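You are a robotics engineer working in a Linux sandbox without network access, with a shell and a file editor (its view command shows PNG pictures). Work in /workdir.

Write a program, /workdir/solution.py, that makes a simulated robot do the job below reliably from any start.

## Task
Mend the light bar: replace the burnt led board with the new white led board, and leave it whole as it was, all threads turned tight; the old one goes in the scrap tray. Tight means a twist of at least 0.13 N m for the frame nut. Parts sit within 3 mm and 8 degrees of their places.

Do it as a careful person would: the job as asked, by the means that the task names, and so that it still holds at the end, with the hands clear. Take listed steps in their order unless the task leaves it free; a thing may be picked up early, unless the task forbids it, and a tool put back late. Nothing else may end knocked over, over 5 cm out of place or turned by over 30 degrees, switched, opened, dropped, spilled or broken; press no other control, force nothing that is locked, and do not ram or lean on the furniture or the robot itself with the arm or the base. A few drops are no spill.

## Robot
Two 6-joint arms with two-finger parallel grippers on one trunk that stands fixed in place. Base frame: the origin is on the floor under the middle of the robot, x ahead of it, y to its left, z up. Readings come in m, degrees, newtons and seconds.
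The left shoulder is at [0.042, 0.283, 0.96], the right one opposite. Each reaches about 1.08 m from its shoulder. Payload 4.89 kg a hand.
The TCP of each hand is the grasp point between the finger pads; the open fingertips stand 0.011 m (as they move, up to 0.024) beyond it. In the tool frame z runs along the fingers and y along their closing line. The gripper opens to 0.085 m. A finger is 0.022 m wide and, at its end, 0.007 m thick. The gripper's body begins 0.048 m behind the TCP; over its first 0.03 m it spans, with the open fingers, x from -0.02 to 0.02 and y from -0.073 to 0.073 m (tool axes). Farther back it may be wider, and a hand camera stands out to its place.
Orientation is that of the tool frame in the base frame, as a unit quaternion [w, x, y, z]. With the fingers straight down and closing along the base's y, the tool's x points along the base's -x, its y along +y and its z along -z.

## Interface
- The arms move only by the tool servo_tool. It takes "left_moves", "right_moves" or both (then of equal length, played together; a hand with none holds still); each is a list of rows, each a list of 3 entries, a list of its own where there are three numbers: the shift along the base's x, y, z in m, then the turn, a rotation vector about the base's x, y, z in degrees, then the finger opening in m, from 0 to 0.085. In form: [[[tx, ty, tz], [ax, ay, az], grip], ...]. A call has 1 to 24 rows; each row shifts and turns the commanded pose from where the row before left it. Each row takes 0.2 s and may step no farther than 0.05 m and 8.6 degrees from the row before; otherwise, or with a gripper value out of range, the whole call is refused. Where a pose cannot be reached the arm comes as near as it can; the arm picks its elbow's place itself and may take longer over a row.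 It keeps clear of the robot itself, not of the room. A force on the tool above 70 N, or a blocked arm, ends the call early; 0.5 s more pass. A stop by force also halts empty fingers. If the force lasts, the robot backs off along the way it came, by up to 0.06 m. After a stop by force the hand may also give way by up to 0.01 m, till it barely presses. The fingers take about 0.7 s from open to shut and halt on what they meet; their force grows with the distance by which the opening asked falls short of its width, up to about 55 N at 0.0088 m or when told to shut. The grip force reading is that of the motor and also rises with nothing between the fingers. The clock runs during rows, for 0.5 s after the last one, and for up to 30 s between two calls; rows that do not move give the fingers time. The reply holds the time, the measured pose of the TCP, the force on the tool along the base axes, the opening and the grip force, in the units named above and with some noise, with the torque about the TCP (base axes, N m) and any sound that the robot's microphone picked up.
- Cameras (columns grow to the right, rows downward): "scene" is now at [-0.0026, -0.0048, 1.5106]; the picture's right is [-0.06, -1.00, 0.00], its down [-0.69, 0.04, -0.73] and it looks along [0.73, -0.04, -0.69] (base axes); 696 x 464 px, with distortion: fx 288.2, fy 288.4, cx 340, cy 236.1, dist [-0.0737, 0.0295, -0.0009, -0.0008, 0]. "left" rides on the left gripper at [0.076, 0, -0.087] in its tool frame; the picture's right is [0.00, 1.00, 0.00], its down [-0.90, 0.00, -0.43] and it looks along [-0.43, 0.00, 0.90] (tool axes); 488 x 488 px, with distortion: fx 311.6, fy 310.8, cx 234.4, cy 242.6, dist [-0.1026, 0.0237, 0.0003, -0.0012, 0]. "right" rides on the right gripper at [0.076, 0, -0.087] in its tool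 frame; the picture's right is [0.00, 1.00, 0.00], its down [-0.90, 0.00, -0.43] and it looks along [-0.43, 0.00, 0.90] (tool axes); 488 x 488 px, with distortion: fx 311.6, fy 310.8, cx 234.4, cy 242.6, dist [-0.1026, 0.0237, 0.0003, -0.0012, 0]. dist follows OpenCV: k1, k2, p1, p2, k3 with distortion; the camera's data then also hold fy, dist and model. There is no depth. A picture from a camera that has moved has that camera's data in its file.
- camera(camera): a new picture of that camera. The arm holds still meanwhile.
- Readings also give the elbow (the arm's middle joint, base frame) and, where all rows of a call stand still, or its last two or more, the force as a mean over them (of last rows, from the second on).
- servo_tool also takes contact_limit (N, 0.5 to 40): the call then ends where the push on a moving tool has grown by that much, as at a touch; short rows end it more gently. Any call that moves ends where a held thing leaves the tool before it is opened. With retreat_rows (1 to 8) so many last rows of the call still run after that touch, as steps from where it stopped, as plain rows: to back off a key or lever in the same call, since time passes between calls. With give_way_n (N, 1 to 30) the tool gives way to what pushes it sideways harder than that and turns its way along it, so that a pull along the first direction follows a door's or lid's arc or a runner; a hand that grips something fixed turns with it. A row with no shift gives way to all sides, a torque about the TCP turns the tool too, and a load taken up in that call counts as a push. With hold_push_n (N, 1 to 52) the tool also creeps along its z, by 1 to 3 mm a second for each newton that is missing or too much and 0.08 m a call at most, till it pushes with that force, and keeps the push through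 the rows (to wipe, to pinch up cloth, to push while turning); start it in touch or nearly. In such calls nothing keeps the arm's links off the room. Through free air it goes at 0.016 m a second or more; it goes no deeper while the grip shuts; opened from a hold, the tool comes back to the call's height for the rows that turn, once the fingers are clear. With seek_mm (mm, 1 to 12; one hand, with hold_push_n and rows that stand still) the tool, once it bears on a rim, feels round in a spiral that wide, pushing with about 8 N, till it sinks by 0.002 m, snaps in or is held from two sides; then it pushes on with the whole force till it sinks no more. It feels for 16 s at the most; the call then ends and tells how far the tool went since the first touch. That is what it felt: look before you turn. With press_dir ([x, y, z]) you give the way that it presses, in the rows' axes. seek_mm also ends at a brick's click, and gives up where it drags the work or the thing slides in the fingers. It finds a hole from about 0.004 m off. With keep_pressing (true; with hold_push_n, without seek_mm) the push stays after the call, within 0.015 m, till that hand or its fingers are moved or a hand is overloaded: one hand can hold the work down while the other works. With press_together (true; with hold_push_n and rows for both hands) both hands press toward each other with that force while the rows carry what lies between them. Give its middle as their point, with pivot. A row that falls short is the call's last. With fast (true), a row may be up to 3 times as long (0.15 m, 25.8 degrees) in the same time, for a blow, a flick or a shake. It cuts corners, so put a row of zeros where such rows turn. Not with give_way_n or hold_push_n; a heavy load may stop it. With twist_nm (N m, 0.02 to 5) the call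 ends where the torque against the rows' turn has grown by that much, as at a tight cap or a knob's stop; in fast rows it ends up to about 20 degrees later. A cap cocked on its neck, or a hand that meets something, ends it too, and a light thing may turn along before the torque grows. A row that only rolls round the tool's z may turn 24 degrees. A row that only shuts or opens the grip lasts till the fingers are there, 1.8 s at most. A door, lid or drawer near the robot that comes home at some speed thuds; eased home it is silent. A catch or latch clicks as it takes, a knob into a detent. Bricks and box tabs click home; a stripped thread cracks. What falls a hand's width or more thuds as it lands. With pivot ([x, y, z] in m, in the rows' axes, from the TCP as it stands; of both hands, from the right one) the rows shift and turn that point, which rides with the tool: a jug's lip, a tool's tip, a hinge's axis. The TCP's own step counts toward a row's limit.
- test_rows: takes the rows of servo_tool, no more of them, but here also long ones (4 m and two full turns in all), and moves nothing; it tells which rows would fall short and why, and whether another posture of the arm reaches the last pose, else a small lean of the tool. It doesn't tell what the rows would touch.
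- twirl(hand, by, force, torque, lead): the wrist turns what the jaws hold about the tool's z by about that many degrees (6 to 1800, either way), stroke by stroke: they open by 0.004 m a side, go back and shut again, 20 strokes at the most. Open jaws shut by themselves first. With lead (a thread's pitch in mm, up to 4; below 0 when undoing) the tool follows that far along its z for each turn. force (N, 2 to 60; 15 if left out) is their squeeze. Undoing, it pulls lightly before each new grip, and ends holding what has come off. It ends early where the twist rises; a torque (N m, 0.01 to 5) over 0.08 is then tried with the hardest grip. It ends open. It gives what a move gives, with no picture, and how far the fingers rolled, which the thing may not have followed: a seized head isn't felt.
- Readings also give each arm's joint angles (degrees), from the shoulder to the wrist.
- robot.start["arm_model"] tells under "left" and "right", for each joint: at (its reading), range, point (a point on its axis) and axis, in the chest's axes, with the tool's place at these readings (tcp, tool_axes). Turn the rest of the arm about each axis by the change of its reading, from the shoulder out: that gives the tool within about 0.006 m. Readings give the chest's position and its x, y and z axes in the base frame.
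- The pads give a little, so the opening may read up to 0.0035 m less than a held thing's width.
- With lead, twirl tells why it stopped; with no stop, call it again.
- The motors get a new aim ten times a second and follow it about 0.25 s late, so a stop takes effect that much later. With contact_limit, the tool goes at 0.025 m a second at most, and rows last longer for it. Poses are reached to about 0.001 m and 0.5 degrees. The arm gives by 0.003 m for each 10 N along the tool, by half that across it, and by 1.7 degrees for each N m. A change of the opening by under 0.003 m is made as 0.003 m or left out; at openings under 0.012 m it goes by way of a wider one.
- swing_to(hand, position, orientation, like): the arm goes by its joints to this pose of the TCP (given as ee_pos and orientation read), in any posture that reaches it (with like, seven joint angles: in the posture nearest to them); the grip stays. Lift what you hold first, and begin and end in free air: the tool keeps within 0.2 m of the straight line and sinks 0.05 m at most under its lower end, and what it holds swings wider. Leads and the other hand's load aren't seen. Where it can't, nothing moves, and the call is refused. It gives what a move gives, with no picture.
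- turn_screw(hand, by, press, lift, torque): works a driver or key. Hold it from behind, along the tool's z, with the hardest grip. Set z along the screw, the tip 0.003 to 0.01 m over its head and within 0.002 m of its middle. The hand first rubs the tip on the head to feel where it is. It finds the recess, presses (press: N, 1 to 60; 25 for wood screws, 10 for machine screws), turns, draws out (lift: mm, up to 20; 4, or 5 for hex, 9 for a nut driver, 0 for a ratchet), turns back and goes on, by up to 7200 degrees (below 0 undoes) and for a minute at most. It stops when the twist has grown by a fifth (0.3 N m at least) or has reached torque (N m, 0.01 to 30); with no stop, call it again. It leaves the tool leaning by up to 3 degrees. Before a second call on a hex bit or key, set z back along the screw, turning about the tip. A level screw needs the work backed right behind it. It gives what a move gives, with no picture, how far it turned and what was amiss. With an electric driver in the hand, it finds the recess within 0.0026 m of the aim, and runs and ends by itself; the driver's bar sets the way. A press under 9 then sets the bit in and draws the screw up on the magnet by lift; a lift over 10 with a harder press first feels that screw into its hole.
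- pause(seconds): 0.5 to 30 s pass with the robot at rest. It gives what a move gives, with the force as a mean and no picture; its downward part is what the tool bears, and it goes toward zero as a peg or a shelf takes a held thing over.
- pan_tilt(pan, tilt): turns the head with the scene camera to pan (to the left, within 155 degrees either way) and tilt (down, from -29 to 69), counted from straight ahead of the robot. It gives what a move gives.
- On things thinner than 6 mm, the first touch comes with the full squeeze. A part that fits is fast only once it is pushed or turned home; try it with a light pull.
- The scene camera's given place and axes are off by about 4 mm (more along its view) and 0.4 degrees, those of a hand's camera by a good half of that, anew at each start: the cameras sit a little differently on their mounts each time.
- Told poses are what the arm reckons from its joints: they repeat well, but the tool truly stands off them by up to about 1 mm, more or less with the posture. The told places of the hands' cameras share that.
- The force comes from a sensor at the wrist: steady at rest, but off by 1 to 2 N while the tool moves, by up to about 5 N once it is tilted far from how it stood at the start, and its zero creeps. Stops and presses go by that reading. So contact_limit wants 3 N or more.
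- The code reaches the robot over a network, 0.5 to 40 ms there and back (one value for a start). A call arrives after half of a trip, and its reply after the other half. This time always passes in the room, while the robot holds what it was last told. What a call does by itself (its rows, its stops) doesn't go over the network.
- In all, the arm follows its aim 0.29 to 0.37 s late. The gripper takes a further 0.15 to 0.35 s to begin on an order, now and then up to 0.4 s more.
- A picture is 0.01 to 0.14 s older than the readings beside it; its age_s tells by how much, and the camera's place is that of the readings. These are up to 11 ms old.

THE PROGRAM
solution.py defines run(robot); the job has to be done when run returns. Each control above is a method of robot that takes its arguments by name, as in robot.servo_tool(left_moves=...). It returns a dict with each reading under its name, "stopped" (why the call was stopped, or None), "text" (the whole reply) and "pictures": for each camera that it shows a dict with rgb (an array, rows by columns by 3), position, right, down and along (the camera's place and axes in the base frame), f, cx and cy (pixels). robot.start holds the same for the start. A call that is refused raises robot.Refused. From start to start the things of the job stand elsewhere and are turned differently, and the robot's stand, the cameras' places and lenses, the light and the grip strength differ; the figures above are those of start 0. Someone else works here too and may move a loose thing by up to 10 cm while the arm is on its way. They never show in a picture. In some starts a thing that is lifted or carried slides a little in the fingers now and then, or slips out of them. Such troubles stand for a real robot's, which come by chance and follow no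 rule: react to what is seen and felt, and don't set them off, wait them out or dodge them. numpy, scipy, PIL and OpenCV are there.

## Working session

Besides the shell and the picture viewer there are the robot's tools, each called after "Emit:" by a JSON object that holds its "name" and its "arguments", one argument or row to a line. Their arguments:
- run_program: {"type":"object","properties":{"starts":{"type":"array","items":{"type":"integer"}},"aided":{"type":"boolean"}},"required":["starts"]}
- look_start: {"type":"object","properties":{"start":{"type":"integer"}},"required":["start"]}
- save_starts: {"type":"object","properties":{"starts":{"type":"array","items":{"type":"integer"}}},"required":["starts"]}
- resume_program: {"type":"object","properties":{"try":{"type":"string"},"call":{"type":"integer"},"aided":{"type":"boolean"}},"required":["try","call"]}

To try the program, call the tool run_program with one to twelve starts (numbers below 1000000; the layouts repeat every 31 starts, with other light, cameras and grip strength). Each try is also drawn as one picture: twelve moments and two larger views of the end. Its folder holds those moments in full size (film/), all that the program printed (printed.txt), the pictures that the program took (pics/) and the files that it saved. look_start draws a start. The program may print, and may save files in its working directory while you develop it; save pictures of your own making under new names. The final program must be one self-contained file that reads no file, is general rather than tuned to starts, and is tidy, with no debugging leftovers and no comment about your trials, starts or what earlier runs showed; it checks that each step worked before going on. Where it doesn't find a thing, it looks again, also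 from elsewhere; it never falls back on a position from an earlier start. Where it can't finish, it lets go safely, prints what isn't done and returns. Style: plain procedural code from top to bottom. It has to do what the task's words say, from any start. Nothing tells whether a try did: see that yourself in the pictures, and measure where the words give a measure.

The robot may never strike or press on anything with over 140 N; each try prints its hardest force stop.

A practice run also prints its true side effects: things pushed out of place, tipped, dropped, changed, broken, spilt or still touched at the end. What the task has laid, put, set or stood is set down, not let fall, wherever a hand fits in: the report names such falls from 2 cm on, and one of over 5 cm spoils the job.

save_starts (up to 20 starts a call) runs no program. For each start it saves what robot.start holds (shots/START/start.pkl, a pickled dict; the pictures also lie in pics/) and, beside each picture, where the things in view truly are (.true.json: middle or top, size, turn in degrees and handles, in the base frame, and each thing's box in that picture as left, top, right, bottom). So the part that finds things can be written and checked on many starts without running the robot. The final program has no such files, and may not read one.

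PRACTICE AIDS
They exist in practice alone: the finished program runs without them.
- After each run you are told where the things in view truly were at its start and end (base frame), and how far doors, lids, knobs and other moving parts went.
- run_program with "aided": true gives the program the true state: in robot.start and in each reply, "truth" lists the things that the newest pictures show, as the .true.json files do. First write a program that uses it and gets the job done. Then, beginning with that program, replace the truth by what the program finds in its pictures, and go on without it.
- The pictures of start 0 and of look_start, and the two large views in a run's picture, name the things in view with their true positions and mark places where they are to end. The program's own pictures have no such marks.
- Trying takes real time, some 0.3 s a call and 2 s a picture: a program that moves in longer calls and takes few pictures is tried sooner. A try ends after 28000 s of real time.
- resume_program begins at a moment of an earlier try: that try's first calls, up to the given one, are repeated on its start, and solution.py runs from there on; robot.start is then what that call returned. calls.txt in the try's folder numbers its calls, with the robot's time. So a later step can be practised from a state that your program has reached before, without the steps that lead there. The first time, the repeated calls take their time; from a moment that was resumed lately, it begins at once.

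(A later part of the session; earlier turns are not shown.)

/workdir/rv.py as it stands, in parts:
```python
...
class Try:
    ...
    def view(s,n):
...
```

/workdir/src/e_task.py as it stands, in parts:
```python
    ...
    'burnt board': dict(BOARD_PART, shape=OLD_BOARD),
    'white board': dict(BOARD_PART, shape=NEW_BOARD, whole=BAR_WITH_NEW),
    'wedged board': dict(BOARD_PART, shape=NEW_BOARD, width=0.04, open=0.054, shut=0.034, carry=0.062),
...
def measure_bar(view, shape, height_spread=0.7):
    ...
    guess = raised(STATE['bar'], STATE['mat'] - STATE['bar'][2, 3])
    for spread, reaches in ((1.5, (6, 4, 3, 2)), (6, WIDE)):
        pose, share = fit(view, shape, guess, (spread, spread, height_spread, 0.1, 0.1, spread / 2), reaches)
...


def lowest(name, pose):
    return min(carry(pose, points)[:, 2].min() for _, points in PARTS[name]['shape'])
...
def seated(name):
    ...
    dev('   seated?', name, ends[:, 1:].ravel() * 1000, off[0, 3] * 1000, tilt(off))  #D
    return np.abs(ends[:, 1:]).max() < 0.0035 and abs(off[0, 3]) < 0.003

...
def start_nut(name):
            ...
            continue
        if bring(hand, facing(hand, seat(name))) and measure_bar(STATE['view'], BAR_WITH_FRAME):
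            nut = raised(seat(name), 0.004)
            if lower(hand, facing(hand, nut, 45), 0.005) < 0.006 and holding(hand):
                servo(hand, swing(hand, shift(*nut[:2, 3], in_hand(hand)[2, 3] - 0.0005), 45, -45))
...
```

```bash
cd /workdir && python3 - <<'E'
def sub(f,a,b,n=1):
    s=open(f).read(); assert s.count(a)==n,(f,a,s.count(a)); open(f,'w').write(s.replace(a,b))
T='src/e_task.py'
s=open(T).read(); a=s.index("    for spread, reaches in ((1.5, (6, 4, 3, 2)), (6, WIDE)):"); b=s.index("def lowest(")
s=s[:a]+'''    fits = [fit(view, shape, guess @ shift(along), (spread, spread, height_spread, 0.4, 0.4, spread / 2), reaches)
            for along, spread, reaches in ((0, 1.5, WIDE[2:]), (-0.0025, 3, WIDE[2:]), (0.0025, 3, WIDE[2:]), (0, 6, WIDE))]
    pose, share = max(fits, key=lambda found: found[1])
    dev('measure bar', share, agreement(view, shape, pose), dev_truth('bar', pose))  #D
    if share > 0.55 or (share > 0.35 and agreement(view, shape, pose) > 0.85):
        STATE['bar'] = level(pose)
        return True
    return False


def centre_on_stud(view, name):
    """Shifts the bar's pose so that this nut's stud lies on the bright spot that it makes on the frame."""
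    near = (paint(view, [(DARK, disc(0, 0, (0, 5), 9))], seat(name)) >= 0) & ~view['hidden']
    light = view['rgb'].min(axis=2)[near]
    bright, found = light > 1.35 * np.median(light), []
    for offset in product(np.linspace(-0.0045, 0.0045, 31), repeat=2):
        area = paint(view, [(WHITE, disc(0, 0, (0, 5), 2.5))], seat(name) @ shift(*offset))[near] >= 0
        found.append(((area & bright).sum() / ((area | bright).sum() + 1), offset))
    overlap, offset = max(found)
    dev('   stud', overlap, np.array(offset) * 1000)  #D
    if overlap > 0.5:
        STATE['bar'] = STATE['bar'] @ shift(*offset)


'''+s[b:]
open(T,'w').write(s)
sub(T,"""measure_bar(STATE['view'], BAR_WITH_FRAME):
""","""measure_bar(STATE['view'], BAR_WITH_FRAME):
            centre_on_stud(STATE['view'], name)
""")
sub(T,"return np.abs(ends[:, 1:]).max() < 0.0035 and abs(off[0, 3]) < 0.003","return np.abs(ends[:, 1:]).max() < 0.004 and abs(off[0, 3]) < 0.006")
E
cat > t26.py <<'E'
from rv import *
from multiprocessing import Pool
cv2.setNumThreads(1)
S=Try('runs/033_start216')
for n,shape in ((304,BAR_WITH_DIFFUSER),(323,BAR_WITH_FRAME),(351,BAR_WITH_DIFFUSER)):
    v=S.view(n); STATE['mat']=0.7588; measure_bar(v,shape)
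dev=lambda *a:None
M=[o for o in pickle.load(open('mb.pkl','rb'))]
def one(o):
    S=Try(o['d']); v=S.view(o['n']); x=S.shots[o['n']]
    if x['held']: v=hiding(v,PARTS[x['held']]['shape'],x['tool']@inverse(x['grip']))
    r=[]
    for dy in (-0.0025,0.0025):
        STATE['bar']=x['bar'].copy(); STATE['bar'][1,3]=o['truth']['centre'][1]+dy
        if o['step']!='init': STATE['mat']=o['mat']
        ok=measure_bar(v,globals()[o['shape']],5 if o['step']=='init' else .7)
        if ok and x['held']: centre_on_stud(v,o['step'].split()[1]+' nut')
        r.append(np.r_[(STATE['bar'][:3,3]-o['truth']['centre']+[0,0,.019])*1000,ok])
    return np.array(r)
with Pool(2) as P: R=P.map(one,M)
for key in sorted(set((o['step'],o['shape']) for o in M)):
    a=np.array([r for r,o in zip(R,M) if (o['step'],o['shape'])==key]); b=a.reshape(-1,4)
    print(f'{key[0]:16s}{key[1]:18s} x {b[:,0].mean():5.2f}±{b[:,0].std():.2f}  y {b[:,1].mean():5.2f}±{b[:,1].std():.2f} max {np.abs(b[:,1]).max():.1f} z {b[:,2].mean():5.2f}±{b[:,2].std():.2f} start-dep max {np.abs(a[:,0,1]-a[:,1,1]).max():.1f} ok {b[:,3].mean():.2f}')
E
time python3 t26.py; grep -h "seated?" runs/03[0-3]_*/log.txt | sed 's/.*seated? //; s/[][]//g; s/white board/white/' | awk '{m=0; for(i=2;i<=5;i++){a=$i<0?-$i:$i; if(a>m)m=a}; x=$6<0?-$6:$6; if (m>2.6||x>2.6) printf "%s %.1f/%.1f; ", $1,m,x} END{print NR}'
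```

```text
measure bar 0.87 0.97 [0.8710 -0.0123 0.7597 h90.0 t0.3] 
measure bar 0.85 0.98 [0.8713 -0.0141 0.7593 h90.1 t0.1] 
measure bar 0.82 0.97 [0.8710 -0.0122 0.7593 h90.1 t0.2] 
measure bar 0.88 0.83 [0.7707 0.1897 0.7588 h90.3 t0.4] err [-0.22 -0.33 -1.23] dyaw 0.3 tilt 0
measure bar 0.87 0.83 [0.7707 0.1897 0.7588 h90.3 t0.4] err [-0.21 -0.33 -1.24] dyaw 0.3 tilt 0
measure bar 0.77 0.87 [0.7694 0.1893 0.7587 h90.1 t0.3] err [-1.50 -0.74 -1.27] dyaw 0.1 tilt 0
measure bar 0.73 0.86 [0.7693 0.1894 0.7590 h90.2 t0.3] err [-1.59 -0.60 -0.97] dyaw 0.2 tilt 0
measure bar 0.85 0.88 [0.7697 0.1895 0.7591 h89.9 t0.1] err [-1.30 -0.49 -0.91] dyaw -0.1 tilt 0
measure bar 0.85 0.88 [0.7697 0.1895 0.7591 h89.9 t0.1] err [-1.30 -0.48 -0.89] dyaw -0.1 tilt 0
measure bar 0.83 0.88 [0.7696 0.1899 0.7591 h90.0 t0.1] err [-1.38 -0.12 -0.90] dyaw -0.0 tilt 0
measure bar 0.84 0.88 [0.7697 0.1899 0.7591 h90.0 t0.1] err [-1.38 -0.10 -0.87] dyaw -0.0 tilt 0
measure bar 0.91 0.94 [0.7697 0.1897 0.7585 h90.1 t0.3] err [-1.22 -0.18 -1.47] dyaw 0.1 tilt 0
measure bar 0.91 0.94 [0.7697 0.1898 0.7586 h90.1 t0.3] err [-1.23 -0.13 -1.39] dyaw 0.1 tilt 0
measure bar 0.79 0.92 [0.7713 0.1875 0.7579 h90.2 t0.3] err [0.23 -2.45 -2.06] dyaw 0.2 tilt 0
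   stud 0.80 [2.70 1.20]
measure bar 0.78 0.92 [0.7713 0.1898 0.7580 h90.2 t0.3] err [0.21 -0.17 -2.05] dyaw 0.2 tilt 0
   stud 0.81 [0.00 1.20]
measure bar 0.74 0.90 [0.7711 0.1893 0.7576 h89.7 t0.3] err [-0.01 0.38 -2.36] dyaw -0.3 tilt 0
   stud 0.91 [0.30 0.90]
measure bar 0.72 0.90 [0.7711 0.1894 0.7576 h89.7 t0.3] err [0.00 0.41 -2.37] dyaw -0.3 tilt 0
   stud 0.91 [0.00 0.90]
measure bar 0.90 0.97 [0.8715 0.0897 0.7592 h89.9 t0.3] err [1.39 -0.28 -0.84] dyaw -0.1 tilt 0
measure bar 0.90 0.97 [0.8715 0.0898 0.7592 h89.9 t0.3] err [1.38 -0.25 -0.82] dyaw -0.1 tilt 0
measure bar 0.92 0.94 [0.8714 0.0892 0.7593 h90.1 t0.1] err [0.35 0.20 -0.72] dyaw 0.1 tilt 0
measure bar 0.92 0.94 [0.8714 0.0892 0.7593 h90.1 t0.1] err [0.35 0.20 -0.72] dyaw 0.1 tilt 0
measure bar 0.90 0.88 [0.8714 0.0890 0.7596 h90.2 t0.2] err [0.31 -0.04 -0.44] dyaw 0.2 tilt 0
measure bar 0.90 0.88 [0.8714 0.0890 0.7596 h90.2 t0.2] err [0.31 -0.03 -0.44] dyaw 0.2 tilt 0
measure bar 0.91 0.89 [0.8708 0.0880 0.7594 h90.3 t0.3] err [-0.16 -0.87 -0.62] dyaw 0.3 tilt 0
measure bar 0.90 0.89 [0.8708 0.0881 0.7594 h90.3 t0.3] err [-0.16 -0.85 -0.58] dyaw 0.3 tilt 0
measure bar 0.93 0.94 [0.8703 0.0878 0.7599 h90.1 t0.4] err [-0.76 -1.09 -0.08] dyaw 0.1 tilt 0
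measure bar 0.93 0.94 [0.8703 0.0878 0.7599 h90.1 t0.4] err [-0.76 -1.08 -0.06] dyaw 0.1 tilt 0
measure bar 0.92 0.94 [0.8703 0.0878 0.7599 h90.1 t0.4] err [-0.71 -1.03 -0.09] dyaw 0.1 tilt 0
measure bar 0.92 0.94 [0.8703 0.0879 0.7599 h90.1 t0.4] err [-0.71 -1.02 -0.09] dyaw 0.1 tilt 0
measure bar 0.91 0.94 [0.8707 0.0882 0.7593 h90.4 t0.4] err [-0.30 -0.67 -0.67] dyaw 0.4 tilt 0
measure bar 0.90 0.94 [0.8707 0.0882 0.7593 h90.4 t0.4] err [-0.31 -0.66 -0.70] dyaw 0.4 tilt 0
measure bar 0.76 0.93 [0.8718 0.0885 0.7586 h90.3 t0.1] err [0.74 -0.47 -1.35] dyaw 0.3 tilt 0
   stud 0.72 [0.30 0.60]
measure bar 0.76 0.93 [0.8718 0.0886 0.7587 h90.3 t0.1] err [0.74 -0.45 -1.34] dyaw 0.3 tilt 0
   stud 0.71 [0.30 0.60]
measure bar 0.71 0.95 [0.8720 0.0879 0.7585 h90.0 t0.2] err [0.96 -1.08 -1.55] dyaw -0.0 tilt 0
   stud 0.72 [0.00 -0.30]
measure bar 0.71 0.95 [0.8719 0.0879 0.7586 h90.0 t0.2] err [0.89 -1.07 -1.42] dyaw -0.0 tilt 0
   stud 0.72 [0.00 -0.30]
measure bar 0.91 0.96 [0.7715 0.1397 0.7597 h89.7 t0.3] err [1.40 -0.34 -0.31] dyaw -0.3 tilt 0
measure bar 0.91 0.96 [0.7715 0.1397 0.7597 h89.7 t0.3] err [1.42 -0.33 -0.33] dyaw -0.3 tilt 0
measure bar 0.96 0.94 [0.7715 0.1400 0.7595 h89.8 t0.2] err [0.44 -0.01 -0.52] dyaw -0.2 tilt 0
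measure bar 0.96 0.94 [0.7715 0.1401 0.7595 h89.7 t0.2] err [0.42 0.11 -0.52] dyaw -0.3 tilt 0
measure bar 0.89 0.87 [0.7716 0.1401 0.7595 h89.7 t0.4] err [0.46 0.07 -0.49] dyaw -0.3 tilt 0
measure bar 0.89 0.87 [0.7716 0.1401 0.7595 h89.7 t0.4] err [0.46 0.07 -0.49] dyaw -0.3 tilt 0
measure bar 0.95 0.92 [0.7710 0.1387 0.7596 h89.6 t0.4] err [0.03 -1.20 -0.44] dyaw -0.4 tilt 0
measure bar 0.94 0.92 [0.7710 0.1387 0.7596 h89.6 t0.4] err [0.03 -1.20 -0.43] dyaw -0.4 tilt 0
measure bar 0.88 0.94 [0.7711 0.1387 0.7602 h89.3 t0.3] err [0.12 -1.17 0.19] dyaw -0.7 tilt 0
measure bar 0.88 0.94 [0.7711 0.1387 0.7602 h89.3 t0.3] err [0.12 -1.16 0.21] dyaw -0.7 tilt 0
measure bar 0.87 0.95 [0.7712 0.1386 0.7601 h89.3 t0.3] err [0.24 -1.27 0.09] dyaw -0.7 tilt 0
measure bar 0.87 0.95 [0.7712 0.1387 0.7601 h89.3 t0.3] err [0.24 -1.26 0.11] dyaw -0.7 tilt 0
measure bar 0.92 0.94 [0.7713 0.1390 0.7597 h89.5 t0.2] err [0.31 -0.93 -0.35] dyaw -0.5 tilt 0
measure bar 0.92 0.94 [0.7713 0.1390 0.7597 h89.5 t0.2] err [0.31 -0.92 -0.34] dyaw -0.5 tilt 0
measure bar 0.66 0.92 [0.7714 0.1395 0.7594 h89.8 t0.3] err [0.40 -0.62 -0.58] dyaw -0.2 tilt 0
   stud 0.86 [0.30 0.90]
measure bar 0.67 0.92 [0.7713 0.1395 0.7594 h89.8 t0.3] err [0.39 -0.61 -0.57] dyaw -0.2 tilt 0
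   stud 0.86 [0.30 0.90]
measure bar 0.77 0.93 [0.7721 0.1384 0.7594 h89.6 t0.2] err [1.17 -0.63 -0.63] dyaw -0.4 tilt 0
   stud 0.60 [0.90 0.60]
measure bar 0.78 0.93 [0.7721 0.1384 0.7594 h89.6 t0.2] err [1.17 -0.62 -0.63] dyaw -0.4 tilt 0
   stud 0.60 [0.90 0.60]
measure bar 0.82 0.96 [0.8709 0.0403 0.7590 h90.0 t0.2] err [0.94 0.35 -0.97] dyaw -0.0 tilt 0
measure bar 0.83 0.96 [0.8709 0.0403 0.7591 h90.0 t0.2] err [0.90 0.35 -0.91] dyaw -0.0 tilt 0
measure bar 0.88 0.94 [0.8700 0.0399 0.7593 h89.8 t0.2] err [0.10 -0.16 -0.74] dyaw -0.2 tilt 0
measure bar 0.88 0.94 [0.8701 0.0400 0.7592 h89.8 t0.2] err [0.11 -0.04 -0.75] dyaw -0.2 tilt 0
measure bar 0.88 0.88 [0.8697 0.0395 0.7594 h89.8 t0.5] err [-0.19 -0.63 -0.64] dyaw -0.2 tilt 0
measure bar 0.88 0.88 [0.8697 0.0395 0.7594 h89.8 t0.5] err [-0.19 -0.62 -0.65] dyaw -0.2 tilt 0
measure bar 0.85 0.87 [0.8695 0.0407 0.7596 h89.6 t0.4] err [-0.43 0.65 -0.38] dyaw -0.4 tilt 0
measure bar 0.85 0.87 [0.8695 0.0407 0.7596 h89.6 t0.4] err [-0.43 0.65 -0.39] dyaw -0.4 tilt 0
measure bar 0.91 0.93 [0.8702 0.0403 0.7597 h89.6 t0.2] err [0.16 0.27 -0.28] dyaw -0.4 tilt 0
measure bar 0.91 0.93 [0.8702 0.0403 0.7597 h89.6 t0.2] err [0.16 0.29 -0.25] dyaw -0.4 tilt 0
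measure bar 0.90 0.93 [0.8701 0.0404 0.7595 h89.6 t0.1] err [0.09 0.41 -0.54] dyaw -0.4 tilt 0
measure bar 0.92 0.92 [0.8701 0.0407 0.7596 h89.6 t0.1] err [0.08 0.68 -0.40] dyaw -0.4 tilt 0
measure bar 0.94 0.94 [0.8696 0.0409 0.7594 h89.9 t0.3] err [-0.35 0.84 -0.56] dyaw -0.1 tilt 0
measure bar 0.94 0.94 [0.8696 0.0409 0.7594 h89.9 t0.3] err [-0.35 0.83 -0.58] dyaw -0.1 tilt 0
measure bar 0.56 0.90 [0.8700 0.0402 0.7594 h90.0 t0.0] err [-0.02 0.20 -0.62] dyaw 0.0 tilt 0
   stud 0.52 [0.90 0.60]
measure bar 0.56 0.90 [0.8700 0.0402 0.7594 h90.0 t0.0] err [-0.03 0.21 -0.62] dyaw 0.0 tilt 0
   stud 0.52 [0.90 0.60]
measure bar 0.48 0.93 [0.8698 0.0385 0.7596 h89.6 t0.1] err [0.76 -1.56 -0.39] dyaw -0.4 tilt 0
   stud 0.86 [0.30 0.90]
measure bar 0.48 0.93 [0.8699 0.0392 0.7592 h89.6 t0.0] err [0.89 -0.75 -0.80] dyaw -0.4 tilt 0
   stud 0.85 [-0.60 0.60]
measure bar 0.81 0.96 [0.8699 -0.0101 0.7588 h90.2 t0.1] err [-0.09 -0.11 -1.18] dyaw 0.2 tilt 0
measure bar 0.81 0.96 [0.8699 -0.0101 0.7588 h90.2 t0.1] err [-0.07 -0.07 -1.19] dyaw 0.2 tilt 0
measure bar 0.88 0.96 [0.8698 -0.0099 0.7590 h90.0 t0.2] err [-0.12 0.13 -0.95] dyaw 0.0 tilt 0
measure bar 0.89 0.96 [0.8698 -0.0097 0.7590 h90.0 t0.3] err [-0.11 0.38 -0.96] dyaw -0.0 tilt 0
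measure bar 0.84 0.83 [0.8697 -0.0103 0.7591 h90.3 t0.2] err [-0.27 -0.35 -0.91] dyaw 0.3 tilt 0
measure bar 0.84 0.83 [0.8697 -0.0103 0.7590 h90.3 t0.2] err [-0.24 -0.33 -0.96] dyaw 0.3 tilt 0
measure bar 0.81 0.85 [0.8701 -0.0110 0.7585 h89.7 t0.4] err [0.25 -0.99 -1.50] dyaw -0.3 tilt 0
measure bar 0.81 0.85 [0.8701 -0.0110 0.7585 h89.7 t0.4] err [0.25 -0.99 -1.50] dyaw -0.3 tilt 0
measure bar 0.79 0.91 [0.8696 -0.0098 0.7591 h89.6 t0.1] err [-0.41 0.20 -0.91] dyaw -0.4 tilt 0
measure bar 0.79 0.91 [0.8696 -0.0097 0.7592 h89.6 t0.1] err [-0.41 0.28 -0.81] dyaw -0.4 tilt 0
measure bar 0.77 0.92 [0.8698 -0.0098 0.7591 h89.6 t0.1] err [-0.28 0.20 -0.88] dyaw -0.4 tilt 0
measure bar 0.77 0.91 [0.8698 -0.0098 0.7592 h89.6 t0.1] err [-0.28 0.23 -0.81] dyaw -0.4 tilt 0
measure bar 0.82 0.96 [0.8697 -0.0103 0.7586 h89.4 t0.3] err [-0.38 -0.36 -1.37] dyaw -0.6 tilt 0
measure bar 0.83 0.95 [0.8698 -0.0093 0.7592 h89.5 t0.3] err [-0.34 0.70 -0.84] dyaw -0.5 tilt 0measure bar 0.82 0.98 [0.8703 0.0896 0.7583 h90.1 t0.1] err [0.32 -0.41 -1.68] dyaw 0.1 tilt 0
measure bar 0.82 0.98 [0.8703 0.0896 0.7583 h90.1 t0.1] err [0.31 -0.37 -1.67] dyaw 0.1 tilt 0
measure bar 0.91 0.97 [0.8703 0.0890 0.7588 h90.5 t0.1] err [0.31 0.00 -1.23] dyaw 0.5 tilt 0
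measure bar 0.91 0.97 [0.8703 0.0890 0.7588 h90.5 t0.1] err [0.30 0.07 -1.23] dyaw 0.5 tilt 0
measure bar 0.86 0.85 [0.8701 0.0883 0.7588 h90.8 t0.5] err [0.21 -0.83 -1.20] dyaw 0.8 tilt 0
measure bar 0.86 0.85 [0.8701 0.0883 0.7588 h90.8 t0.5] err [0.23 -0.82 -1.25] dyaw 0.8 tilt 0
measure bar 0.86 0.88 [0.8693 0.0877 0.7584 h90.3 t0.6] err [-0.47 -1.22 -1.60] dyaw 0.3 tilt 0
measure bar 0.86 0.88 [0.8693 0.0878 0.7584 h90.3 t0.6] err [-0.47 -1.21 -1.60] dyaw 0.3 tilt 0
measure bar 0.82 0.91 [0.8693 0.0882 0.7589 h90.5 t0.1] err [-0.77 -0.77 -1.08] dyaw 0.5 tilt 0
measure bar 0.84 0.90 [0.8693 0.0885 0.7591 h90.5 t0.1] err [-0.77 -0.48 -0.90] dyaw 0.5 tilt 0
measure bar 0.74 0.92 [0.8692 0.0880 0.7592 h90.5 t0.1] err [-0.87 -0.98 -0.83] dyaw 0.5 tilt 0
measure bar 0.74 0.92 [0.8692 0.0880 0.7592 h90.5 t0.1] err [-0.87 -0.97 -0.82] dyaw 0.5 tilt 0
measure bar 0.89 0.96 [0.8690 0.0879 0.7585 h90.5 t0.2] err [-0.91 -1.06 -1.46] dyaw 0.5 tilt 0
measure bar 0.89 0.96 [0.8690 0.0879 0.7586 h90.5 t0.2] err [-0.91 -1.04 -1.43] dyaw 0.5 tilt 0
measure bar 0.69 0.94 [0.8707 0.0889 0.7580 h90.6 t0.1] err [0.64 -0.09 -1.95] dyaw 0.6 tilt 0
   stud 0.70 [0.30 0.90]
measure bar 0.69 0.94 [0.8706 0.0889 0.7581 h90.6 t0.1] err [0.64 -0.07 -1.95] dyaw 0.6 tilt 0
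   stud 0.71 [0.30 1.20]
measure bar 0.71 0.96 [0.8704 0.0876 0.7581 h90.3 t0.3] err [0.32 -1.43 -1.88] dyaw 0.3 tilt 0
   stud 0.68 [0.90 0.00]
measure bar 0.71 0.96 [0.8704 0.0876 0.7581 h90.3 t0.3] err [0.30 -1.41 -1.86] dyaw 0.3 tilt 0
   stud 0.68 [0.90 0.00]
measure bar 0.70 0.96 [0.8710 0.0869 0.7582 h90.1 t0.2] err [-0.05 -1.22 -1.83] dyaw 0.1 tilt 0
   stud 0.66 [1.20 0.00]
measure bar 0.70 0.96 [0.8710 0.0868 0.7582 h90.1 t0.2] err [-0.04 -1.22 -1.83] dyaw 0.1 tilt 0
   stud 0.66 [1.20 0.00]
measure bar 0.70 0.96 [0.8709 0.0864 0.7582 h89.9 t0.2] err [-0.18 -1.60 -1.83] dyaw -0.1 tilt 0
   stud 0.69 [1.20 0.00]
measure bar 0.69 0.96 [0.8708 0.0865 0.7582 h89.9 t0.2] err [-0.19 -1.59 -1.81] dyaw -0.1 tilt 0
   stud 0.69 [1.20 0.00]
measure bar 0.73 0.96 [0.8711 0.0860 0.7582 h89.9 t0.3] err [0.07 -1.05 -1.84] dyaw -0.1 tilt 0
   stud 0.75 [1.20 0.30]
measure bar 0.72 0.96 [0.8711 0.0861 0.7582 h90.0 t0.3] err [0.01 -1.00 -1.76] dyaw -0.0 tilt 0
   stud 0.76 [0.90 0.00]
measure bar 0.79 0.97 [0.9209 0.1394 0.7591 h90.2 t0.1] err [0.90 -0.61 -0.92] dyaw 0.2 tilt 0
measure bar 0.79 0.96 [0.9209 0.1394 0.7591 h90.2 t0.1] err [0.85 -0.57 -0.85] dyaw 0.2 tilt 0
measure bar 0.82 0.96 [0.9213 0.1389 0.7595 h90.4 t0.2] err [1.29 -0.04 -0.48] dyaw 0.4 tilt 0
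measure bar 0.83 0.96 [0.9213 0.1390 0.7595 h90.3 t0.2] err [1.30 0.11 -0.50] dyaw 0.3 tilt 0
measure bar 0.70 0.87 [0.9194 0.1378 0.7592 h90.1 t0.3] err [-0.56 -1.25 -0.77] dyaw 0.1 tilt 0
measure bar 0.72 0.87 [0.9193 0.1383 0.7600 h90.3 t0.4] err [-0.61 -0.81 -0.01] dyaw 0.3 tilt 0
measure bar 0.90 0.96 [0.9198 0.1383 0.7595 h89.9 t0.3] err [-0.23 -0.56 -0.48] dyaw -0.1 tilt 0
measure bar 0.90 0.95 [0.9198 0.1384 0.7596 h89.9 t0.3] err [-0.23 -0.52 -0.36] dyaw -0.1 tilt 0
measure bar 0.87 0.96 [0.9196 0.1383 0.7595 h90.0 t0.3] err [-0.42 -0.59 -0.54] dyaw -0.0 tilt 0
measure bar 0.87 0.96 [0.9196 0.1383 0.7595 h90.0 t0.2] err [-0.42 -0.58 -0.51] dyaw -0.0 tilt 0
measure bar 0.82 0.97 [0.9196 0.1380 0.7594 h90.3 t0.3] err [-0.43 -0.87 -0.57] dyaw 0.3 tilt 0
measure bar 0.82 0.97 [0.9196 0.1380 0.7594 h90.3 t0.3] err [-0.43 -0.87 -0.57] dyaw 0.3 tilt 0
measure bar 0.69 0.94 [0.9215 0.1396 0.7585 h90.5 t0.1] err [1.47 0.56 -1.48] dyaw 0.5 tilt 0
   stud 0.81 [-0.60 0.30]
measure bar 0.69 0.94 [0.9215 0.1396 0.7585 h90.5 t0.1] err [1.48 0.58 -1.50] dyaw 0.5 tilt 0
   stud 0.80 [-0.60 0.60]
measure bar 0.78 0.96 [0.9218 0.1378 0.7578 h90.0 t0.2] err [0.73 -1.19 -2.19] dyaw -0.0 tilt 0
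   stud 0.68 [0.60 0.30]
measure bar 0.72 0.96 [0.9216 0.1382 0.7582 h90.0 t0.5] err [0.44 -0.90 -1.81] dyaw 0.0 tilt 0
   stud 0.69 [0.30 0.30]
measure bar 0.61 0.96 [0.9217 0.1373 0.7582 h89.8 t0.4] err [0.61 -1.66 -1.82] dyaw -0.2 tilt 0
   stud 0.66 [0.60 0.00]
measure bar 0.61 0.96 [0.9217 0.1373 0.7582 h89.7 t0.4] err [0.60 -1.67 -1.81] dyaw -0.3 tilt 0
   stud 0.65 [0.90 0.00]
measure bar 0.70 0.96 [0.9217 0.1371 0.7581 h89.8 t0.4] err [0.53 -0.89 -1.90] dyaw -0.2 tilt 0
   stud 0.72 [0.60 0.00]
measure bar 0.82 0.96 [0.9218 0.1375 0.7583 h90.0 t0.4] err [0.67 -0.54 -1.65] dyaw -0.0 tilt 0
   stud 0.70 [0.00 0.60]
measure bar 0.60 0.95 [0.9215 0.1368 0.7583 h89.8 t0.5] err [0.34 -1.11 -1.70] dyaw -0.2 tilt 0
   stud 0.77 [0.90 0.00]
measure bar 0.61 0.95 [0.9217 0.1371 0.7581 h89.9 t0.5] err [0.50 -0.94 -1.87] dyaw -0.1 tilt 0
   stud 0.76 [0.60 0.30]
measure bar 0.82 0.97 [0.8203 0.1404 0.7591 h90.3 t0.2] err [0.27 0.45 -0.94] dyaw 0.3 tilt 0
measure bar 0.82 0.97 [0.8203 0.1404 0.7591 h90.3 t0.2] err [0.25 0.44 -0.92] dyaw 0.3 tilt 0
measure bar 0.90 0.95 [0.8198 0.1398 0.7592 h90.3 t0.1] err [-0.21 0.81 -0.80] dyaw 0.3 tilt 0
measure bar 0.90 0.95 [0.8198 0.1398 0.7592 h90.3 t0.1] err [-0.21 0.81 -0.80] dyaw 0.3 tilt 0
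measure bar 0.85 0.85 [0.8195 0.1394 0.7593 h90.5 t0.4] err [-0.38 0.30 -0.65] dyaw 0.5 tilt 0
measure bar 0.85 0.85 [0.8195 0.1394 0.7593 h90.5 t0.4] err [-0.38 0.31 -0.66] dyaw 0.5 tilt 0
measure bar 0.70 0.88 [0.8187 0.1394 0.7594 h90.0 t0.3] err [-1.26 0.35 -0.56] dyaw -0.0 tilt 0
measure bar 0.70 0.87 [0.8186 0.1396 0.7597 h90.1 t0.3] err [-1.32 0.47 -0.32] dyaw 0.1 tilt 0
measure bar 0.78 0.92 [0.8190 0.1394 0.7594 h90.2 t0.1] err [-1.01 0.36 -0.60] dyaw 0.2 tilt 0
measure bar 0.78 0.92 [0.8190 0.1394 0.7595 h90.2 t0.1] err [-1.01 0.38 -0.54] dyaw 0.2 tilt 0
measure bar 0.78 0.92 [0.8192 0.1397 0.7598 h90.2 t0.2] err [-0.83 0.71 -0.20] dyaw 0.2 tilt 0
measure bar 0.78 0.92 [0.8192 0.1397 0.7598 h90.2 t0.2] err [-0.84 0.74 -0.17] dyaw 0.2 tilt 0
measure bar 0.89 0.96 [0.8195 0.1396 0.7594 h90.1 t0.5] err [-0.63 0.69 -0.60] dyaw 0.1 tilt 0
measure bar 0.89 0.96 [0.8195 0.1396 0.7594 h90.1 t0.5] err [-0.63 0.69 -0.60] dyaw 0.1 tilt 0
measure bar 0.64 0.94 [0.8205 0.1397 0.7587 h90.3 t0.3] err [0.41 0.69 -1.34] dyaw 0.3 tilt 0
   stud 0.80 [0.30 0.30]
measure bar 0.65 0.94 [0.8205 0.1397 0.7586 h90.3 t0.3] err [0.43 0.69 -1.36] dyaw 0.3 tilt 0
   stud 0.80 [0.30 0.30]
measure bar 0.60 0.95 [0.8198 0.1391 0.7593 h89.9 t0.3] err [-0.12 0.18 -0.74] dyaw -0.1 tilt 0
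< truncated lines 186-642 >
....7596 h90.3 t0.0] err [-0.33 1.05 -0.38] dyaw 0.3 tilt 0
measure bar 0.91 0.95 [0.8697 -0.0089 0.7596 h90.3 t0.0] err [-0.33 1.09 -0.38] dyaw 0.3 tilt 0
measure bar 0.91 0.89 [0.8698 -0.0092 0.7597 h90.5 t0.0] err [-0.20 0.74 -0.31] dyaw 0.5 tilt 0
measure bar 0.91 0.89 [0.8698 -0.0093 0.7597 h90.5 t0.0] err [-0.20 0.73 -0.31] dyaw 0.5 tilt 0
measure bar 0.84 0.88 [0.8695 -0.0099 0.7593 h90.3 t0.4] err [-0.38 0.01 -0.68] dyaw 0.3 tilt 0
measure bar 0.83 0.88 [0.8695 -0.0099 0.7594 h90.3 t0.4] err [-0.40 0.06 -0.59] dyaw 0.3 tilt 0
measure bar 0.86 0.89 [0.8698 -0.0101 0.7594 h90.2 t0.4] err [-0.11 -0.10 -0.58] dyaw 0.2 tilt 0
measure bar 0.87 0.90 [0.8698 -0.0103 0.7591 h90.2 t0.3] err [-0.08 -0.36 -0.89] dyaw 0.2 tilt 0
measure bar 0.87 0.94 [0.8693 -0.0099 0.7597 h90.2 t0.2] err [-0.68 0.06 -0.27] dyaw 0.2 tilt 0
measure bar 0.87 0.94 [0.8693 -0.0099 0.7597 h90.2 t0.2] err [-0.68 0.06 -0.27] dyaw 0.2 tilt 0
measure bar 0.88 0.93 [0.8696 -0.0099 0.7599 h90.3 t0.2] err [-0.49 0.05 -0.08] dyaw 0.3 tilt 0
measure bar 0.88 0.93 [0.8696 -0.0098 0.7600 h90.3 t0.2] err [-0.49 0.10 -0.02] dyaw 0.3 tilt 0
measure bar 0.86 0.93 [0.8693 -0.0100 0.7598 h90.1 t0.2] err [-0.71 -0.05 -0.23] dyaw 0.1 tilt 0
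measure bar 0.86 0.92 [0.8693 -0.0099 0.7597 h90.1 t0.3] err [-0.70 -0.01 -0.29] dyaw 0.1 tilt 0
measure bar 0.87 0.96 [0.8693 -0.0095 0.7595 h90.2 t0.4] err [-0.59 0.45 -0.51] dyaw 0.2 tilt 0
measure bar 0.86 0.96 [0.8693 -0.0095 0.7595 h90.2 t0.4] err [-0.59 0.45 -0.51] dyaw 0.2 tilt 0
measure bar 0.95 0.97 [0.8701 0.0897 0.7583 h90.0 t0.1] err [0.13 -0.30 -1.71] dyaw -0.0 tilt 0
measure bar 0.95 0.97 [0.8701 0.0897 0.7583 h90.0 t0.0] err [0.12 -0.29 -1.68] dyaw -0.0 tilt 0
measure bar 0.94 0.95 [0.8699 0.0895 0.7592 h90.3 t0.1] err [-0.07 -0.55 -0.83] dyaw 0.3 tilt 0
measure bar 0.94 0.95 [0.8699 0.0895 0.7592 h90.2 t0.1] err [-0.07 -0.51 -0.83] dyaw 0.2 tilt 0
measure bar 0.88 0.87 [0.8699 0.0896 0.7590 h90.2 t0.3] err [0.02 -0.41 -1.04] dyaw 0.2 tilt 0
measure bar 0.88 0.87 [0.8699 0.0897 0.7590 h90.2 t0.3] err [0.02 -0.40 -1.04] dyaw 0.2 tilt 0
measure bar 0.85 0.86 [0.8697 0.0889 0.7586 h89.9 t0.3] err [-0.23 -1.08 -1.37] dyaw -0.1 tilt 0
measure bar 0.85 0.86 [0.8697 0.0889 0.7587 h89.9 t0.3] err [-0.23 -1.06 -1.32] dyaw -0.1 tilt 0
measure bar 0.84 0.89 [0.8695 0.0892 0.7587 h89.9 t0.3] err [-0.44 -0.83 -1.30] dyaw -0.1 tilt 0
measure bar 0.84 0.88 [0.8695 0.0893 0.7588 h89.9 t0.3] err [-0.43 -0.77 -1.19] dyaw -0.1 tilt 0
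measure bar 0.91 0.95 [0.8695 0.0892 0.7588 h89.7 t0.2] err [-0.52 0.30 -1.20] dyaw -0.3 tilt 0
measure bar 0.90 0.95 [0.8695 0.0893 0.7589 h89.7 t0.2] err [-0.53 0.31 -1.15] dyaw -0.3 tilt 0
measure bar 0.90 0.94 [0.8694 0.0894 0.7590 h89.8 t0.2] err [-0.60 0.41 -0.98] dyaw -0.2 tilt 0
measure bar 0.90 0.93 [0.8694 0.0894 0.7591 h89.8 t0.2] err [-0.60 0.43 -0.91] dyaw -0.2 tilt 0
measure bar 0.64 0.89 [0.8688 0.0894 0.7591 h90.1 t0.0] err [-1.16 0.41 -0.86] dyaw 0.1 tilt 0
measure bar 0.64 0.88 [0.8688 0.0894 0.7592 h90.1 t0.0] err [-1.16 0.41 -0.84] dyaw 0.1 tilt 0
measure bar 0.95 0.96 [0.8687 0.0900 0.7588 h90.2 t0.1] err [-1.30 0.02 -1.18] dyaw 0.2 tilt 0
measure bar 0.95 0.96 [0.8687 0.0901 0.7589 h90.2 t0.1] err [-1.30 0.05 -1.12] dyaw 0.2 tilt 0
measure bar 0.85 0.92 [0.9195 0.1892 0.7590 h90.4 t0.2] err [-0.52 0.31 -1.01] dyaw 0.4 tilt 0
measure bar 0.95 0.95 [0.9197 0.1892 0.7589 h90.2 t0.3] err [-0.33 0.31 -1.08] dyaw 0.2 tilt 0
measure bar 0.96 0.95 [0.9197 0.1892 0.7590 h90.2 t0.3] err [-0.33 0.33 -1.03] dyaw 0.2 tilt 0
measure bar 0.91 0.96 [0.9194 0.1894 0.7590 h90.3 t0.3] err [-0.55 0.47 -1.04] dyaw 0.3 tilt 0
measure bar 0.92 0.96 [0.9194 0.1894 0.7590 h90.3 t0.3] err [-0.54 0.50 -0.99] dyaw 0.3 tilt 0
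measure bar 0.89 0.96 [0.9211 0.1896 0.7584 h90.1 t0.2] err [1.01 -0.42 -1.58] dyaw 0.1 tilt 0
measure bar 0.90 0.96 [0.9210 0.1896 0.7585 h90.1 t0.2] err [0.97 -0.39 -1.52] dyaw 0.1 tilt 0
measure bar 0.92 0.96 [0.9204 0.1885 0.7586 h90.0 t0.1] err [0.42 -0.50 -1.38] dyaw 0.0 tilt 0
measure bar 0.90 0.96 [0.9204 0.1886 0.7586 h89.9 t0.2] err [0.41 -0.31 -1.38] dyaw -0.1 tilt 0
measure bar 0.90 0.95 [0.9206 0.1888 0.7584 h90.1 t0.2] err [0.65 -0.15 -1.60] dyaw 0.1 tilt 0
measure bar 0.90 0.95 [0.9206 0.1889 0.7584 h90.0 t0.2] err [0.65 -0.02 -1.59] dyaw 0.0 tilt 0
measure bar 0.81 0.80 [0.9204 0.1887 0.7584 h90.1 t0.2] err [0.41 -0.29 -1.59] dyaw 0.1 tilt 0
measure bar 0.81 0.80 [0.9204 0.1887 0.7584 h90.1 t0.2] err [0.41 -0.28 -1.59] dyaw 0.1 tilt 0
measure bar 0.80 0.89 [0.8197 0.1891 0.7593 h89.7 t0.2] err [-0.34 -0.90 -0.73] dyaw -0.3 tilt 0
measure bar 0.81 0.89 [0.8197 0.1892 0.7594 h89.7 t0.2] err [-0.34 -0.84 -0.62] dyaw -0.3 tilt 0
measure bar 0.73 0.88 [0.8195 0.1891 0.7593 h89.8 t0.2] err [-0.50 -0.94 -0.73] dyaw -0.2 tilt 0
measure bar 0.75 0.88 [0.8195 0.1892 0.7594 h89.8 t0.2] err [-0.50 -0.89 -0.64] dyaw -0.2 tilt 0
measure bar 0.81 0.89 [0.8196 0.1893 0.7592 h89.9 t0.2] err [-0.47 -0.78 -0.81] dyaw -0.1 tilt 0
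measure bar 0.81 0.89 [0.8196 0.1893 0.7593 h89.9 t0.2] err [-0.48 -0.79 -0.74] dyaw -0.1 tilt 0
measure bar 0.92 0.95 [0.8199 0.1901 0.7592 h89.8 t0.3] err [-0.19 0.08 -0.78] dyaw -0.2 tilt 0
measure bar 0.92 0.95 [0.8199 0.1901 0.7592 h89.8 t0.3] err [-0.19 0.09 -0.78] dyaw -0.2 tilt 0
measure bar 0.96 0.96 [0.8705 0.1392 0.7589 h89.9 t0.2] err [0.47 -0.74 -1.11] dyaw -0.1 tilt 0
measure bar 0.96 0.96 [0.8705 0.1393 0.7589 h89.9 t0.2] err [0.46 -0.73 -1.10] dyaw -0.1 tilt 0
measure bar 0.92 0.97 [0.8701 0.1394 0.7590 h89.9 t0.0] err [0.07 -0.65 -1.01] dyaw -0.1 tilt 0
measure bar 0.92 0.97 [0.8701 0.1395 0.7590 h89.8 t0.1] err [0.07 -0.47 -1.01] dyaw -0.2 tilt 0
measure bar 0.93 0.97 [0.8702 0.1392 0.7590 h89.7 t0.0] err [0.18 -0.78 -0.99] dyaw -0.3 tilt 0
measure bar 0.93 0.97 [0.8702 0.1392 0.7590 h89.7 t0.0] err [0.18 -0.78 -0.99] dyaw -0.3 tilt 0
measure bar 0.90 0.87 [0.8701 0.1390 0.7590 h89.8 t0.1] err [0.16 -0.97 -0.96] dyaw -0.2 tilt 0
measure bar 0.90 0.87 [0.8701 0.1390 0.7590 h89.8 t0.1] err [0.16 -0.98 -0.96] dyaw -0.2 tilt 0
measure bar 0.79 0.91 [0.8693 0.1392 0.7594 h89.7 t0.3] err [-0.68 -0.85 -0.64] dyaw -0.3 tilt 0
measure bar 0.79 0.91 [0.8693 0.1393 0.7594 h89.7 t0.3] err [-0.67 -0.82 -0.59] dyaw -0.3 tilt 0
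measure bar 0.77 0.92 [0.8692 0.1391 0.7592 h89.5 t0.3] err [-0.76 -0.91 -0.76] dyaw -0.5 tilt 0
measure bar 0.77 0.92 [0.8692 0.1392 0.7593 h89.5 t0.3] err [-0.76 -0.89 -0.67] dyaw -0.5 tilt 0
measure bar 0.70 0.89 [0.8693 0.1388 0.7591 h89.5 t0.2] err [-0.59 -1.17 -0.90] dyaw -0.5 tilt 0
measure bar 0.70 0.89 [0.8693 0.1389 0.7592 h89.5 t0.3] err [-0.58 -1.14 -0.79] dyaw -0.5 tilt 0
measure bar 0.78 0.91 [0.8694 0.1391 0.7594 h89.5 t0.3] err [-0.56 -0.91 -0.60] dyaw -0.5 tilt 0
measure bar 0.79 0.91 [0.8694 0.1391 0.7595 h89.5 t0.3] err [-0.56 -0.89 -0.54] dyaw -0.5 tilt 0
measure bar 0.76 0.91 [0.8689 0.1391 0.7591 h89.5 t0.4] err [-1.00 -0.96 -0.91] dyaw -0.5 tilt 0
measure bar 0.75 0.91 [0.8689 0.1391 0.7591 h89.5 t0.3] err [-1.00 -0.95 -0.89] dyaw -0.5 tilt 0
measure bar 0.76 0.92 [0.8692 0.1388 0.7592 h89.5 t0.2] err [-0.71 -1.16 -0.80] dyaw -0.5 tilt 0
measure bar 0.76 0.92 [0.8692 0.1389 0.7593 h89.5 t0.3] err [-0.70 -1.13 -0.71] dyaw -0.5 tilt 0
measure bar 0.91 0.96 [0.8200 0.0888 0.7592 h89.9 t0.1] err [-0.05 -1.17 -0.81] dyaw -0.1 tilt 0
measure bar 0.91 0.96 [0.8200 0.0889 0.7592 h89.9 t0.1] err [-0.02 -1.14 -0.84] dyaw -0.1 tilt 0
measure bar 0.91 0.94 [0.8196 0.0885 0.7596 h90.0 t0.2] err [-0.41 -0.47 -0.40] dyaw 0.0 tilt 0
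measure bar 0.91 0.94 [0.8196 0.0886 0.7596 h89.9 t0.2] err [-0.41 -0.33 -0.40] dyaw -0.1 tilt 0
measure bar 0.86 0.87 [0.8196 0.0881 0.7601 h90.1 t0.1] err [-0.38 -0.88 0.13] dyaw 0.1 tilt 0
measure bar 0.86 0.87 [0.8196 0.0882 0.7601 h90.1 t0.1] err [-0.37 -0.86 0.13] dyaw 0.1 tilt 0
measure bar 0.91 0.91 [0.8196 0.0881 0.7594 h89.9 t0.2] err [-0.34 -0.90 -0.61] dyaw -0.1 tilt 0
measure bar 0.93 0.91 [0.8196 0.0883 0.7596 h89.9 t0.2] err [-0.35 -0.78 -0.43] dyaw -0.1 tilt 0
measure bar 0.91 0.96 [0.8196 0.0884 0.7599 h89.8 t0.1] err [-0.42 -0.61 -0.13] dyaw -0.2 tilt 0
measure bar 0.91 0.96 [0.8196 0.0884 0.7600 h89.8 t0.1] err [-0.41 -0.61 -0.04] dyaw -0.2 tilt 0
measure bar 0.93 0.95 [0.8197 0.0883 0.7597 h89.7 t0.1] err [-0.26 -0.69 -0.29] dyaw -0.3 tilt 0
measure bar 0.93 0.95 [0.8197 0.0883 0.7598 h89.7 t0.1] err [-0.26 -0.68 -0.24] dyaw -0.3 tilt 0
measure bar 0.94 0.96 [0.8194 0.0884 0.7596 h89.8 t0.3] err [-0.49 -0.51 -0.37] dyaw -0.2 tilt 0
measure bar 0.93 0.96 [0.8194 0.0885 0.7597 h89.8 t0.3] err [-0.51 -0.45 -0.26] dyaw -0.2 tilt 0
measure bar 0.82 0.98 [0.8703 0.0897 0.7583 h90.1 t0.1] err [0.30 -0.31 -1.71] dyaw 0.1 tilt 0
measure bar 0.82 0.98 [0.8703 0.0897 0.7583 h90.1 t0.1] err [0.32 -0.29 -1.72] dyaw 0.1 tilt 0
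measure bar 0.89 0.97 [0.8694 0.0898 0.7585 h90.1 t0.1] err [0.47 -0.15 -1.47] dyaw 0.1 tilt 0
measure bar 0.89 0.97 [0.8694 0.0899 0.7585 h90.0 t0.2] err [0.47 0.00 -1.45] dyaw 0.0 tilt 0
measure bar 0.82 0.83 [0.8697 0.0892 0.7587 h90.2 t0.3] err [0.71 -0.84 -1.28] dyaw 0.2 tilt 0
measure bar 0.82 0.83 [0.8697 0.0892 0.7587 h90.2 t0.3] err [0.71 -0.84 -1.28] dyaw 0.2 tilt 0
measure bar 0.88 0.88 [0.8690 0.0890 0.7583 h89.9 t0.4] err [0.13 -0.92 -1.65] dyaw -0.1 tilt 0
measure bar 0.88 0.88 [0.8690 0.0890 0.7584 h89.9 t0.4] err [0.13 -0.92 -1.64] dyaw -0.1 tilt 0
measure bar 0.88 0.95 [0.8688 0.0890 0.7588 h90.0 t0.1] err [-0.22 -0.97 -1.20] dyaw 0.0 tilt 0
measure bar 0.87 0.94 [0.8688 0.0890 0.7589 h90.0 t0.1] err [-0.22 -0.97 -1.15] dyaw 0.0 tilt 0
measure bar 0.90 0.95 [0.8689 0.0893 0.7591 h90.1 t0.1] err [-0.15 -0.69 -0.88] dyaw 0.1 tilt 0
measure bar 0.88 0.94 [0.8689 0.0893 0.7592 h90.1 t0.1] err [-0.15 -0.70 -0.84] dyaw 0.1 tilt 0
measure bar 0.90 0.97 [0.8693 0.0889 0.7583 h90.2 t0.2] err [0.26 -1.11 -1.66] dyaw 0.2 tilt 0
measure bar 0.90 0.97 [0.8693 0.0889 0.7584 h90.2 t0.2] err [0.26 -1.10 -1.64] dyaw 0.2 tilt 0
measure bar 0.80 0.97 [0.9211 0.1396 0.7590 h90.1 t0.2] err [1.00 -0.43 -0.99] dyaw 0.1 tilt 0
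measure bar 0.80 0.97 [0.9210 0.1396 0.7591 h90.1 t0.2] err [0.94 -0.39 -0.89] dyaw 0.1 tilt 0
measure bar 0.85 0.96 [0.9214 0.1397 0.7597 h90.1 t0.2] err [1.41 -0.26 -0.30] dyaw 0.1 tilt 0
measure bar 0.85 0.96 [0.9214 0.1397 0.7597 h90.1 t0.2] err [1.42 -0.25 -0.31] dyaw 0.1 tilt 0
measure bar 0.69 0.82 [0.9216 0.1395 0.7598 h90.0 t0.5] err [0.51 -0.43 -0.16] dyaw -0.0 tilt 0
measure bar 0.69 0.82 [0.9216 0.1395 0.7598 h90.0 t0.5] err [0.52 -0.42 -0.16] dyaw -0.0 tilt 0
measure bar 0.89 0.88 [0.9211 0.1390 0.7590 h90.3 t0.4] err [-0.02 -0.96 -0.97] dyaw 0.3 tilt 0
measure bar 0.89 0.88 [0.9211 0.1390 0.7591 h90.3 t0.4] err [-0.02 -0.94 -0.94] dyaw 0.3 tilt 0
measure bar 0.83 0.95 [0.9209 0.1386 0.7596 h90.2 t0.2] err [-0.00 -1.42 -0.40] dyaw 0.2 tilt 0
measure bar 0.83 0.95 [0.9209 0.1386 0.7596 h90.2 t0.2] err [-0.00 -1.41 -0.37] dyaw 0.2 tilt 0
measure bar 0.83 0.95 [0.9211 0.1385 0.7595 h90.2 t0.2] err [0.10 -1.50 -0.50] dyaw 0.2 tilt 0
measure bar 0.83 0.95 [0.9211 0.1385 0.7595 h90.2 t0.1] err [0.10 -1.48 -0.47] dyaw 0.2 tilt 0
measure bar 0.82 0.98 [0.9212 0.1383 0.7593 h90.3 t0.3] err [0.28 -1.58 -0.73] dyaw 0.3 tilt 0
measure bar 0.82 0.98 [0.9212 0.1384 0.7593 h90.3 t0.3] err [0.28 -1.56 -0.71] dyaw 0.3 tilt 0
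measure bar 0.83 0.98 [0.8207 0.0396 0.7592 h90.0 t0.3] err [0.63 -0.38 -0.79] dyaw -0.0 tilt 0
measure bar 0.83 0.98 [0.8207 0.0397 0.7592 h90.0 t0.2] err [0.61 -0.32 -0.79] dyaw -0.0 tilt 0
measure bar 0.96 0.97 [0.8216 0.0390 0.7598 h90.3 t0.1] err [1.58 -0.95 -0.18] dyaw 0.3 tilt 0
measure bar 0.96 0.97 [0.8216 0.0392 0.7598 h90.2 t0.2] err [1.58 -0.78 -0.18] dyaw 0.2 tilt 0
measure bar 0.93 0.90 [0.8216 0.0388 0.7598 h90.4 t0.0] err [1.61 -1.23 -0.21] dyaw 0.4 tilt 0
measure bar 0.93 0.90 [0.8216 0.0388 0.7598 h90.4 t0.0] err [1.61 -1.22 -0.21] dyaw 0.4 tilt 0
measure bar 0.90 0.88 [0.8201 0.0392 0.7597 h90.0 t0.4] err [0.22 -0.81 -0.34] dyaw 0.0 tilt 0
measure bar 0.90 0.88 [0.8201 0.0392 0.7598 h90.0 t0.4] err [0.21 -0.77 -0.24] dyaw 0.0 tilt 0
measure bar 0.84 0.94 [0.8204 0.0387 0.7597 h89.6 t0.1] err [0.37 -1.31 -0.28] dyaw -0.4 tilt 0
measure bar 0.85 0.94 [0.8204 0.0387 0.7597 h89.6 t0.1] err [0.37 -1.30 -0.26] dyaw -0.4 tilt 0
measure bar 0.84 0.95 [0.8200 0.0384 0.7600 h89.6 t0.3] err [-0.00 -1.48 -0.03] dyaw -0.4 tilt 0
measure bar 0.83 0.95 [0.8200 0.0384 0.7600 h89.6 t0.3] err [-0.00 -1.49 -0.03] dyaw -0.4 tilt 0
measure bar 0.90 0.97 [0.8204 0.0384 0.7593 h89.6 t0.6] err [0.23 -1.53 -0.73] dyaw -0.4 tilt 0
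measure bar 0.91 0.97 [0.8204 0.0384 0.7593 h89.6 t0.6] err [0.23 -1.48 -0.66] dyaw -0.4 tilt 0

measure bar 0.89 0.95 [0.8200 0.1895 0.7586 h89.6 t0.0] err [0.02 -0.49 -1.45] dyaw -0.4 tilt 0
measure bar 0.89 0.95 [0.8200 0.1895 0.7586 h89.7 t0.0] err [0.02 -0.49 -1.44] dyaw -0.3 tilt 0
measure bar 0.93 0.96 [0.8200 0.1900 0.7590 h90.0 t0.2] err [0.09 -0.01 -0.99] dyaw -0.0 tilt 0
measure bar 0.92 0.96 [0.8200 0.1901 0.7590 h89.9 t0.2] err [0.09 0.09 -0.99] dyaw -0.1 tilt 0
measure bar 0.92 0.96 [0.8201 0.1898 0.7592 h90.1 t0.1] err [0.18 -0.23 -0.78] dyaw 0.1 tilt 0
measure bar 0.92 0.96 [0.8201 0.1898 0.7592 h90.1 t0.1] err [0.18 -0.21 -0.78] dyaw 0.1 tilt 0
measure bar 0.93 0.97 [0.8204 0.1896 0.7589 h90.0 t0.2] err [0.43 -0.41 -1.09] dyaw 0.0 tilt 0
measure bar 0.93 0.97 [0.8204 0.1896 0.7589 h90.0 t0.2] err [0.43 -0.41 -1.09] dyaw 0.0 tilt 0
measure bar 0.87 0.85 [0.8199 0.1894 0.7588 h90.2 t0.4] err [-0.00 -0.67 -1.17] dyaw 0.2 tilt 0
measure bar 0.87 0.85 [0.8199 0.1894 0.7588 h90.2 t0.4] err [0.00 -0.66 -1.18] dyaw 0.2 tilt 0
measure bar 0.92 0.88 [0.8204 0.1892 0.7591 h90.0 t0.4] err [0.50 -0.78 -0.87] dyaw 0.0 tilt 0
measure bar 0.92 0.88 [0.8204 0.1893 0.7591 h90.0 t0.4] err [0.50 -0.77 -0.86] dyaw 0.0 tilt 0
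measure bar 0.90 0.87 [0.8201 0.1892 0.7588 h90.0 t0.4] err [0.22 -0.81 -1.17] dyaw 0.0 tilt 0
measure bar 0.90 0.87 [0.8201 0.1893 0.7590 h90.0 t0.4] err [0.21 -0.71 -0.96] dyaw 0.0 tilt 0
init            WHOLE_BAR          x  0.47±0.45  y -0.28±0.48 max 1.5 z -1.28±0.47 start-dep max 0.2 ok 1.00
put_on diffuser BAR_WITH_DIFFUSER  x -0.35±0.48  y -0.55±0.83 max 2.6 z -0.75±0.47 start-dep max 0.4 ok 1.00
put_on diffuser BAR_WITH_NEW       x -0.44±0.48  y -0.70±0.63 max 2.5 z -1.09±0.49 start-dep max 0.5 ok 1.00
put_on frame    BAR_WITH_DIFFUSER  x -0.40±0.44  y -0.46±0.79 max 2.5 z -0.70±0.43 start-dep max 0.3 ok 1.00
put_on frame    BAR_WITH_FRAME     x -0.52±0.55  y -0.55±0.89 max 3.6 z -0.99±0.42 start-dep max 2.2 ok 1.00
put_on white    BAR_WITH_NEW       x  0.12±0.58  y -0.43±0.70 max 1.8 z -0.81±0.50 start-dep max 0.0 ok 1.00
put_on white    EMPTY_BAR          x  0.25±0.52  y -0.12±0.58 max 1.4 z -0.86±0.46 start-dep max 0.2 ok 1.00
screw_on left   BAR_WITH_FRAME     x -0.28±0.57  y -0.23±0.89 max 3.7 z -1.45±0.62 start-dep max 4.2 ok 1.00
screw_on right  BAR_WITH_FRAME     x -0.15±0.76  y -0.18±0.65 max 1.7 z -1.60±0.63 start-dep max 0.3 ok 1.00
diffuser 60.1/152.3; frame 2.7/3.8; frame 2.7/4.8; frame 2.7/6.5; frame 2.9/6.0; frame 2.5/5.7; 114
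real	1m42.877s
user	3m20.804s
sys	0m0.512s
```

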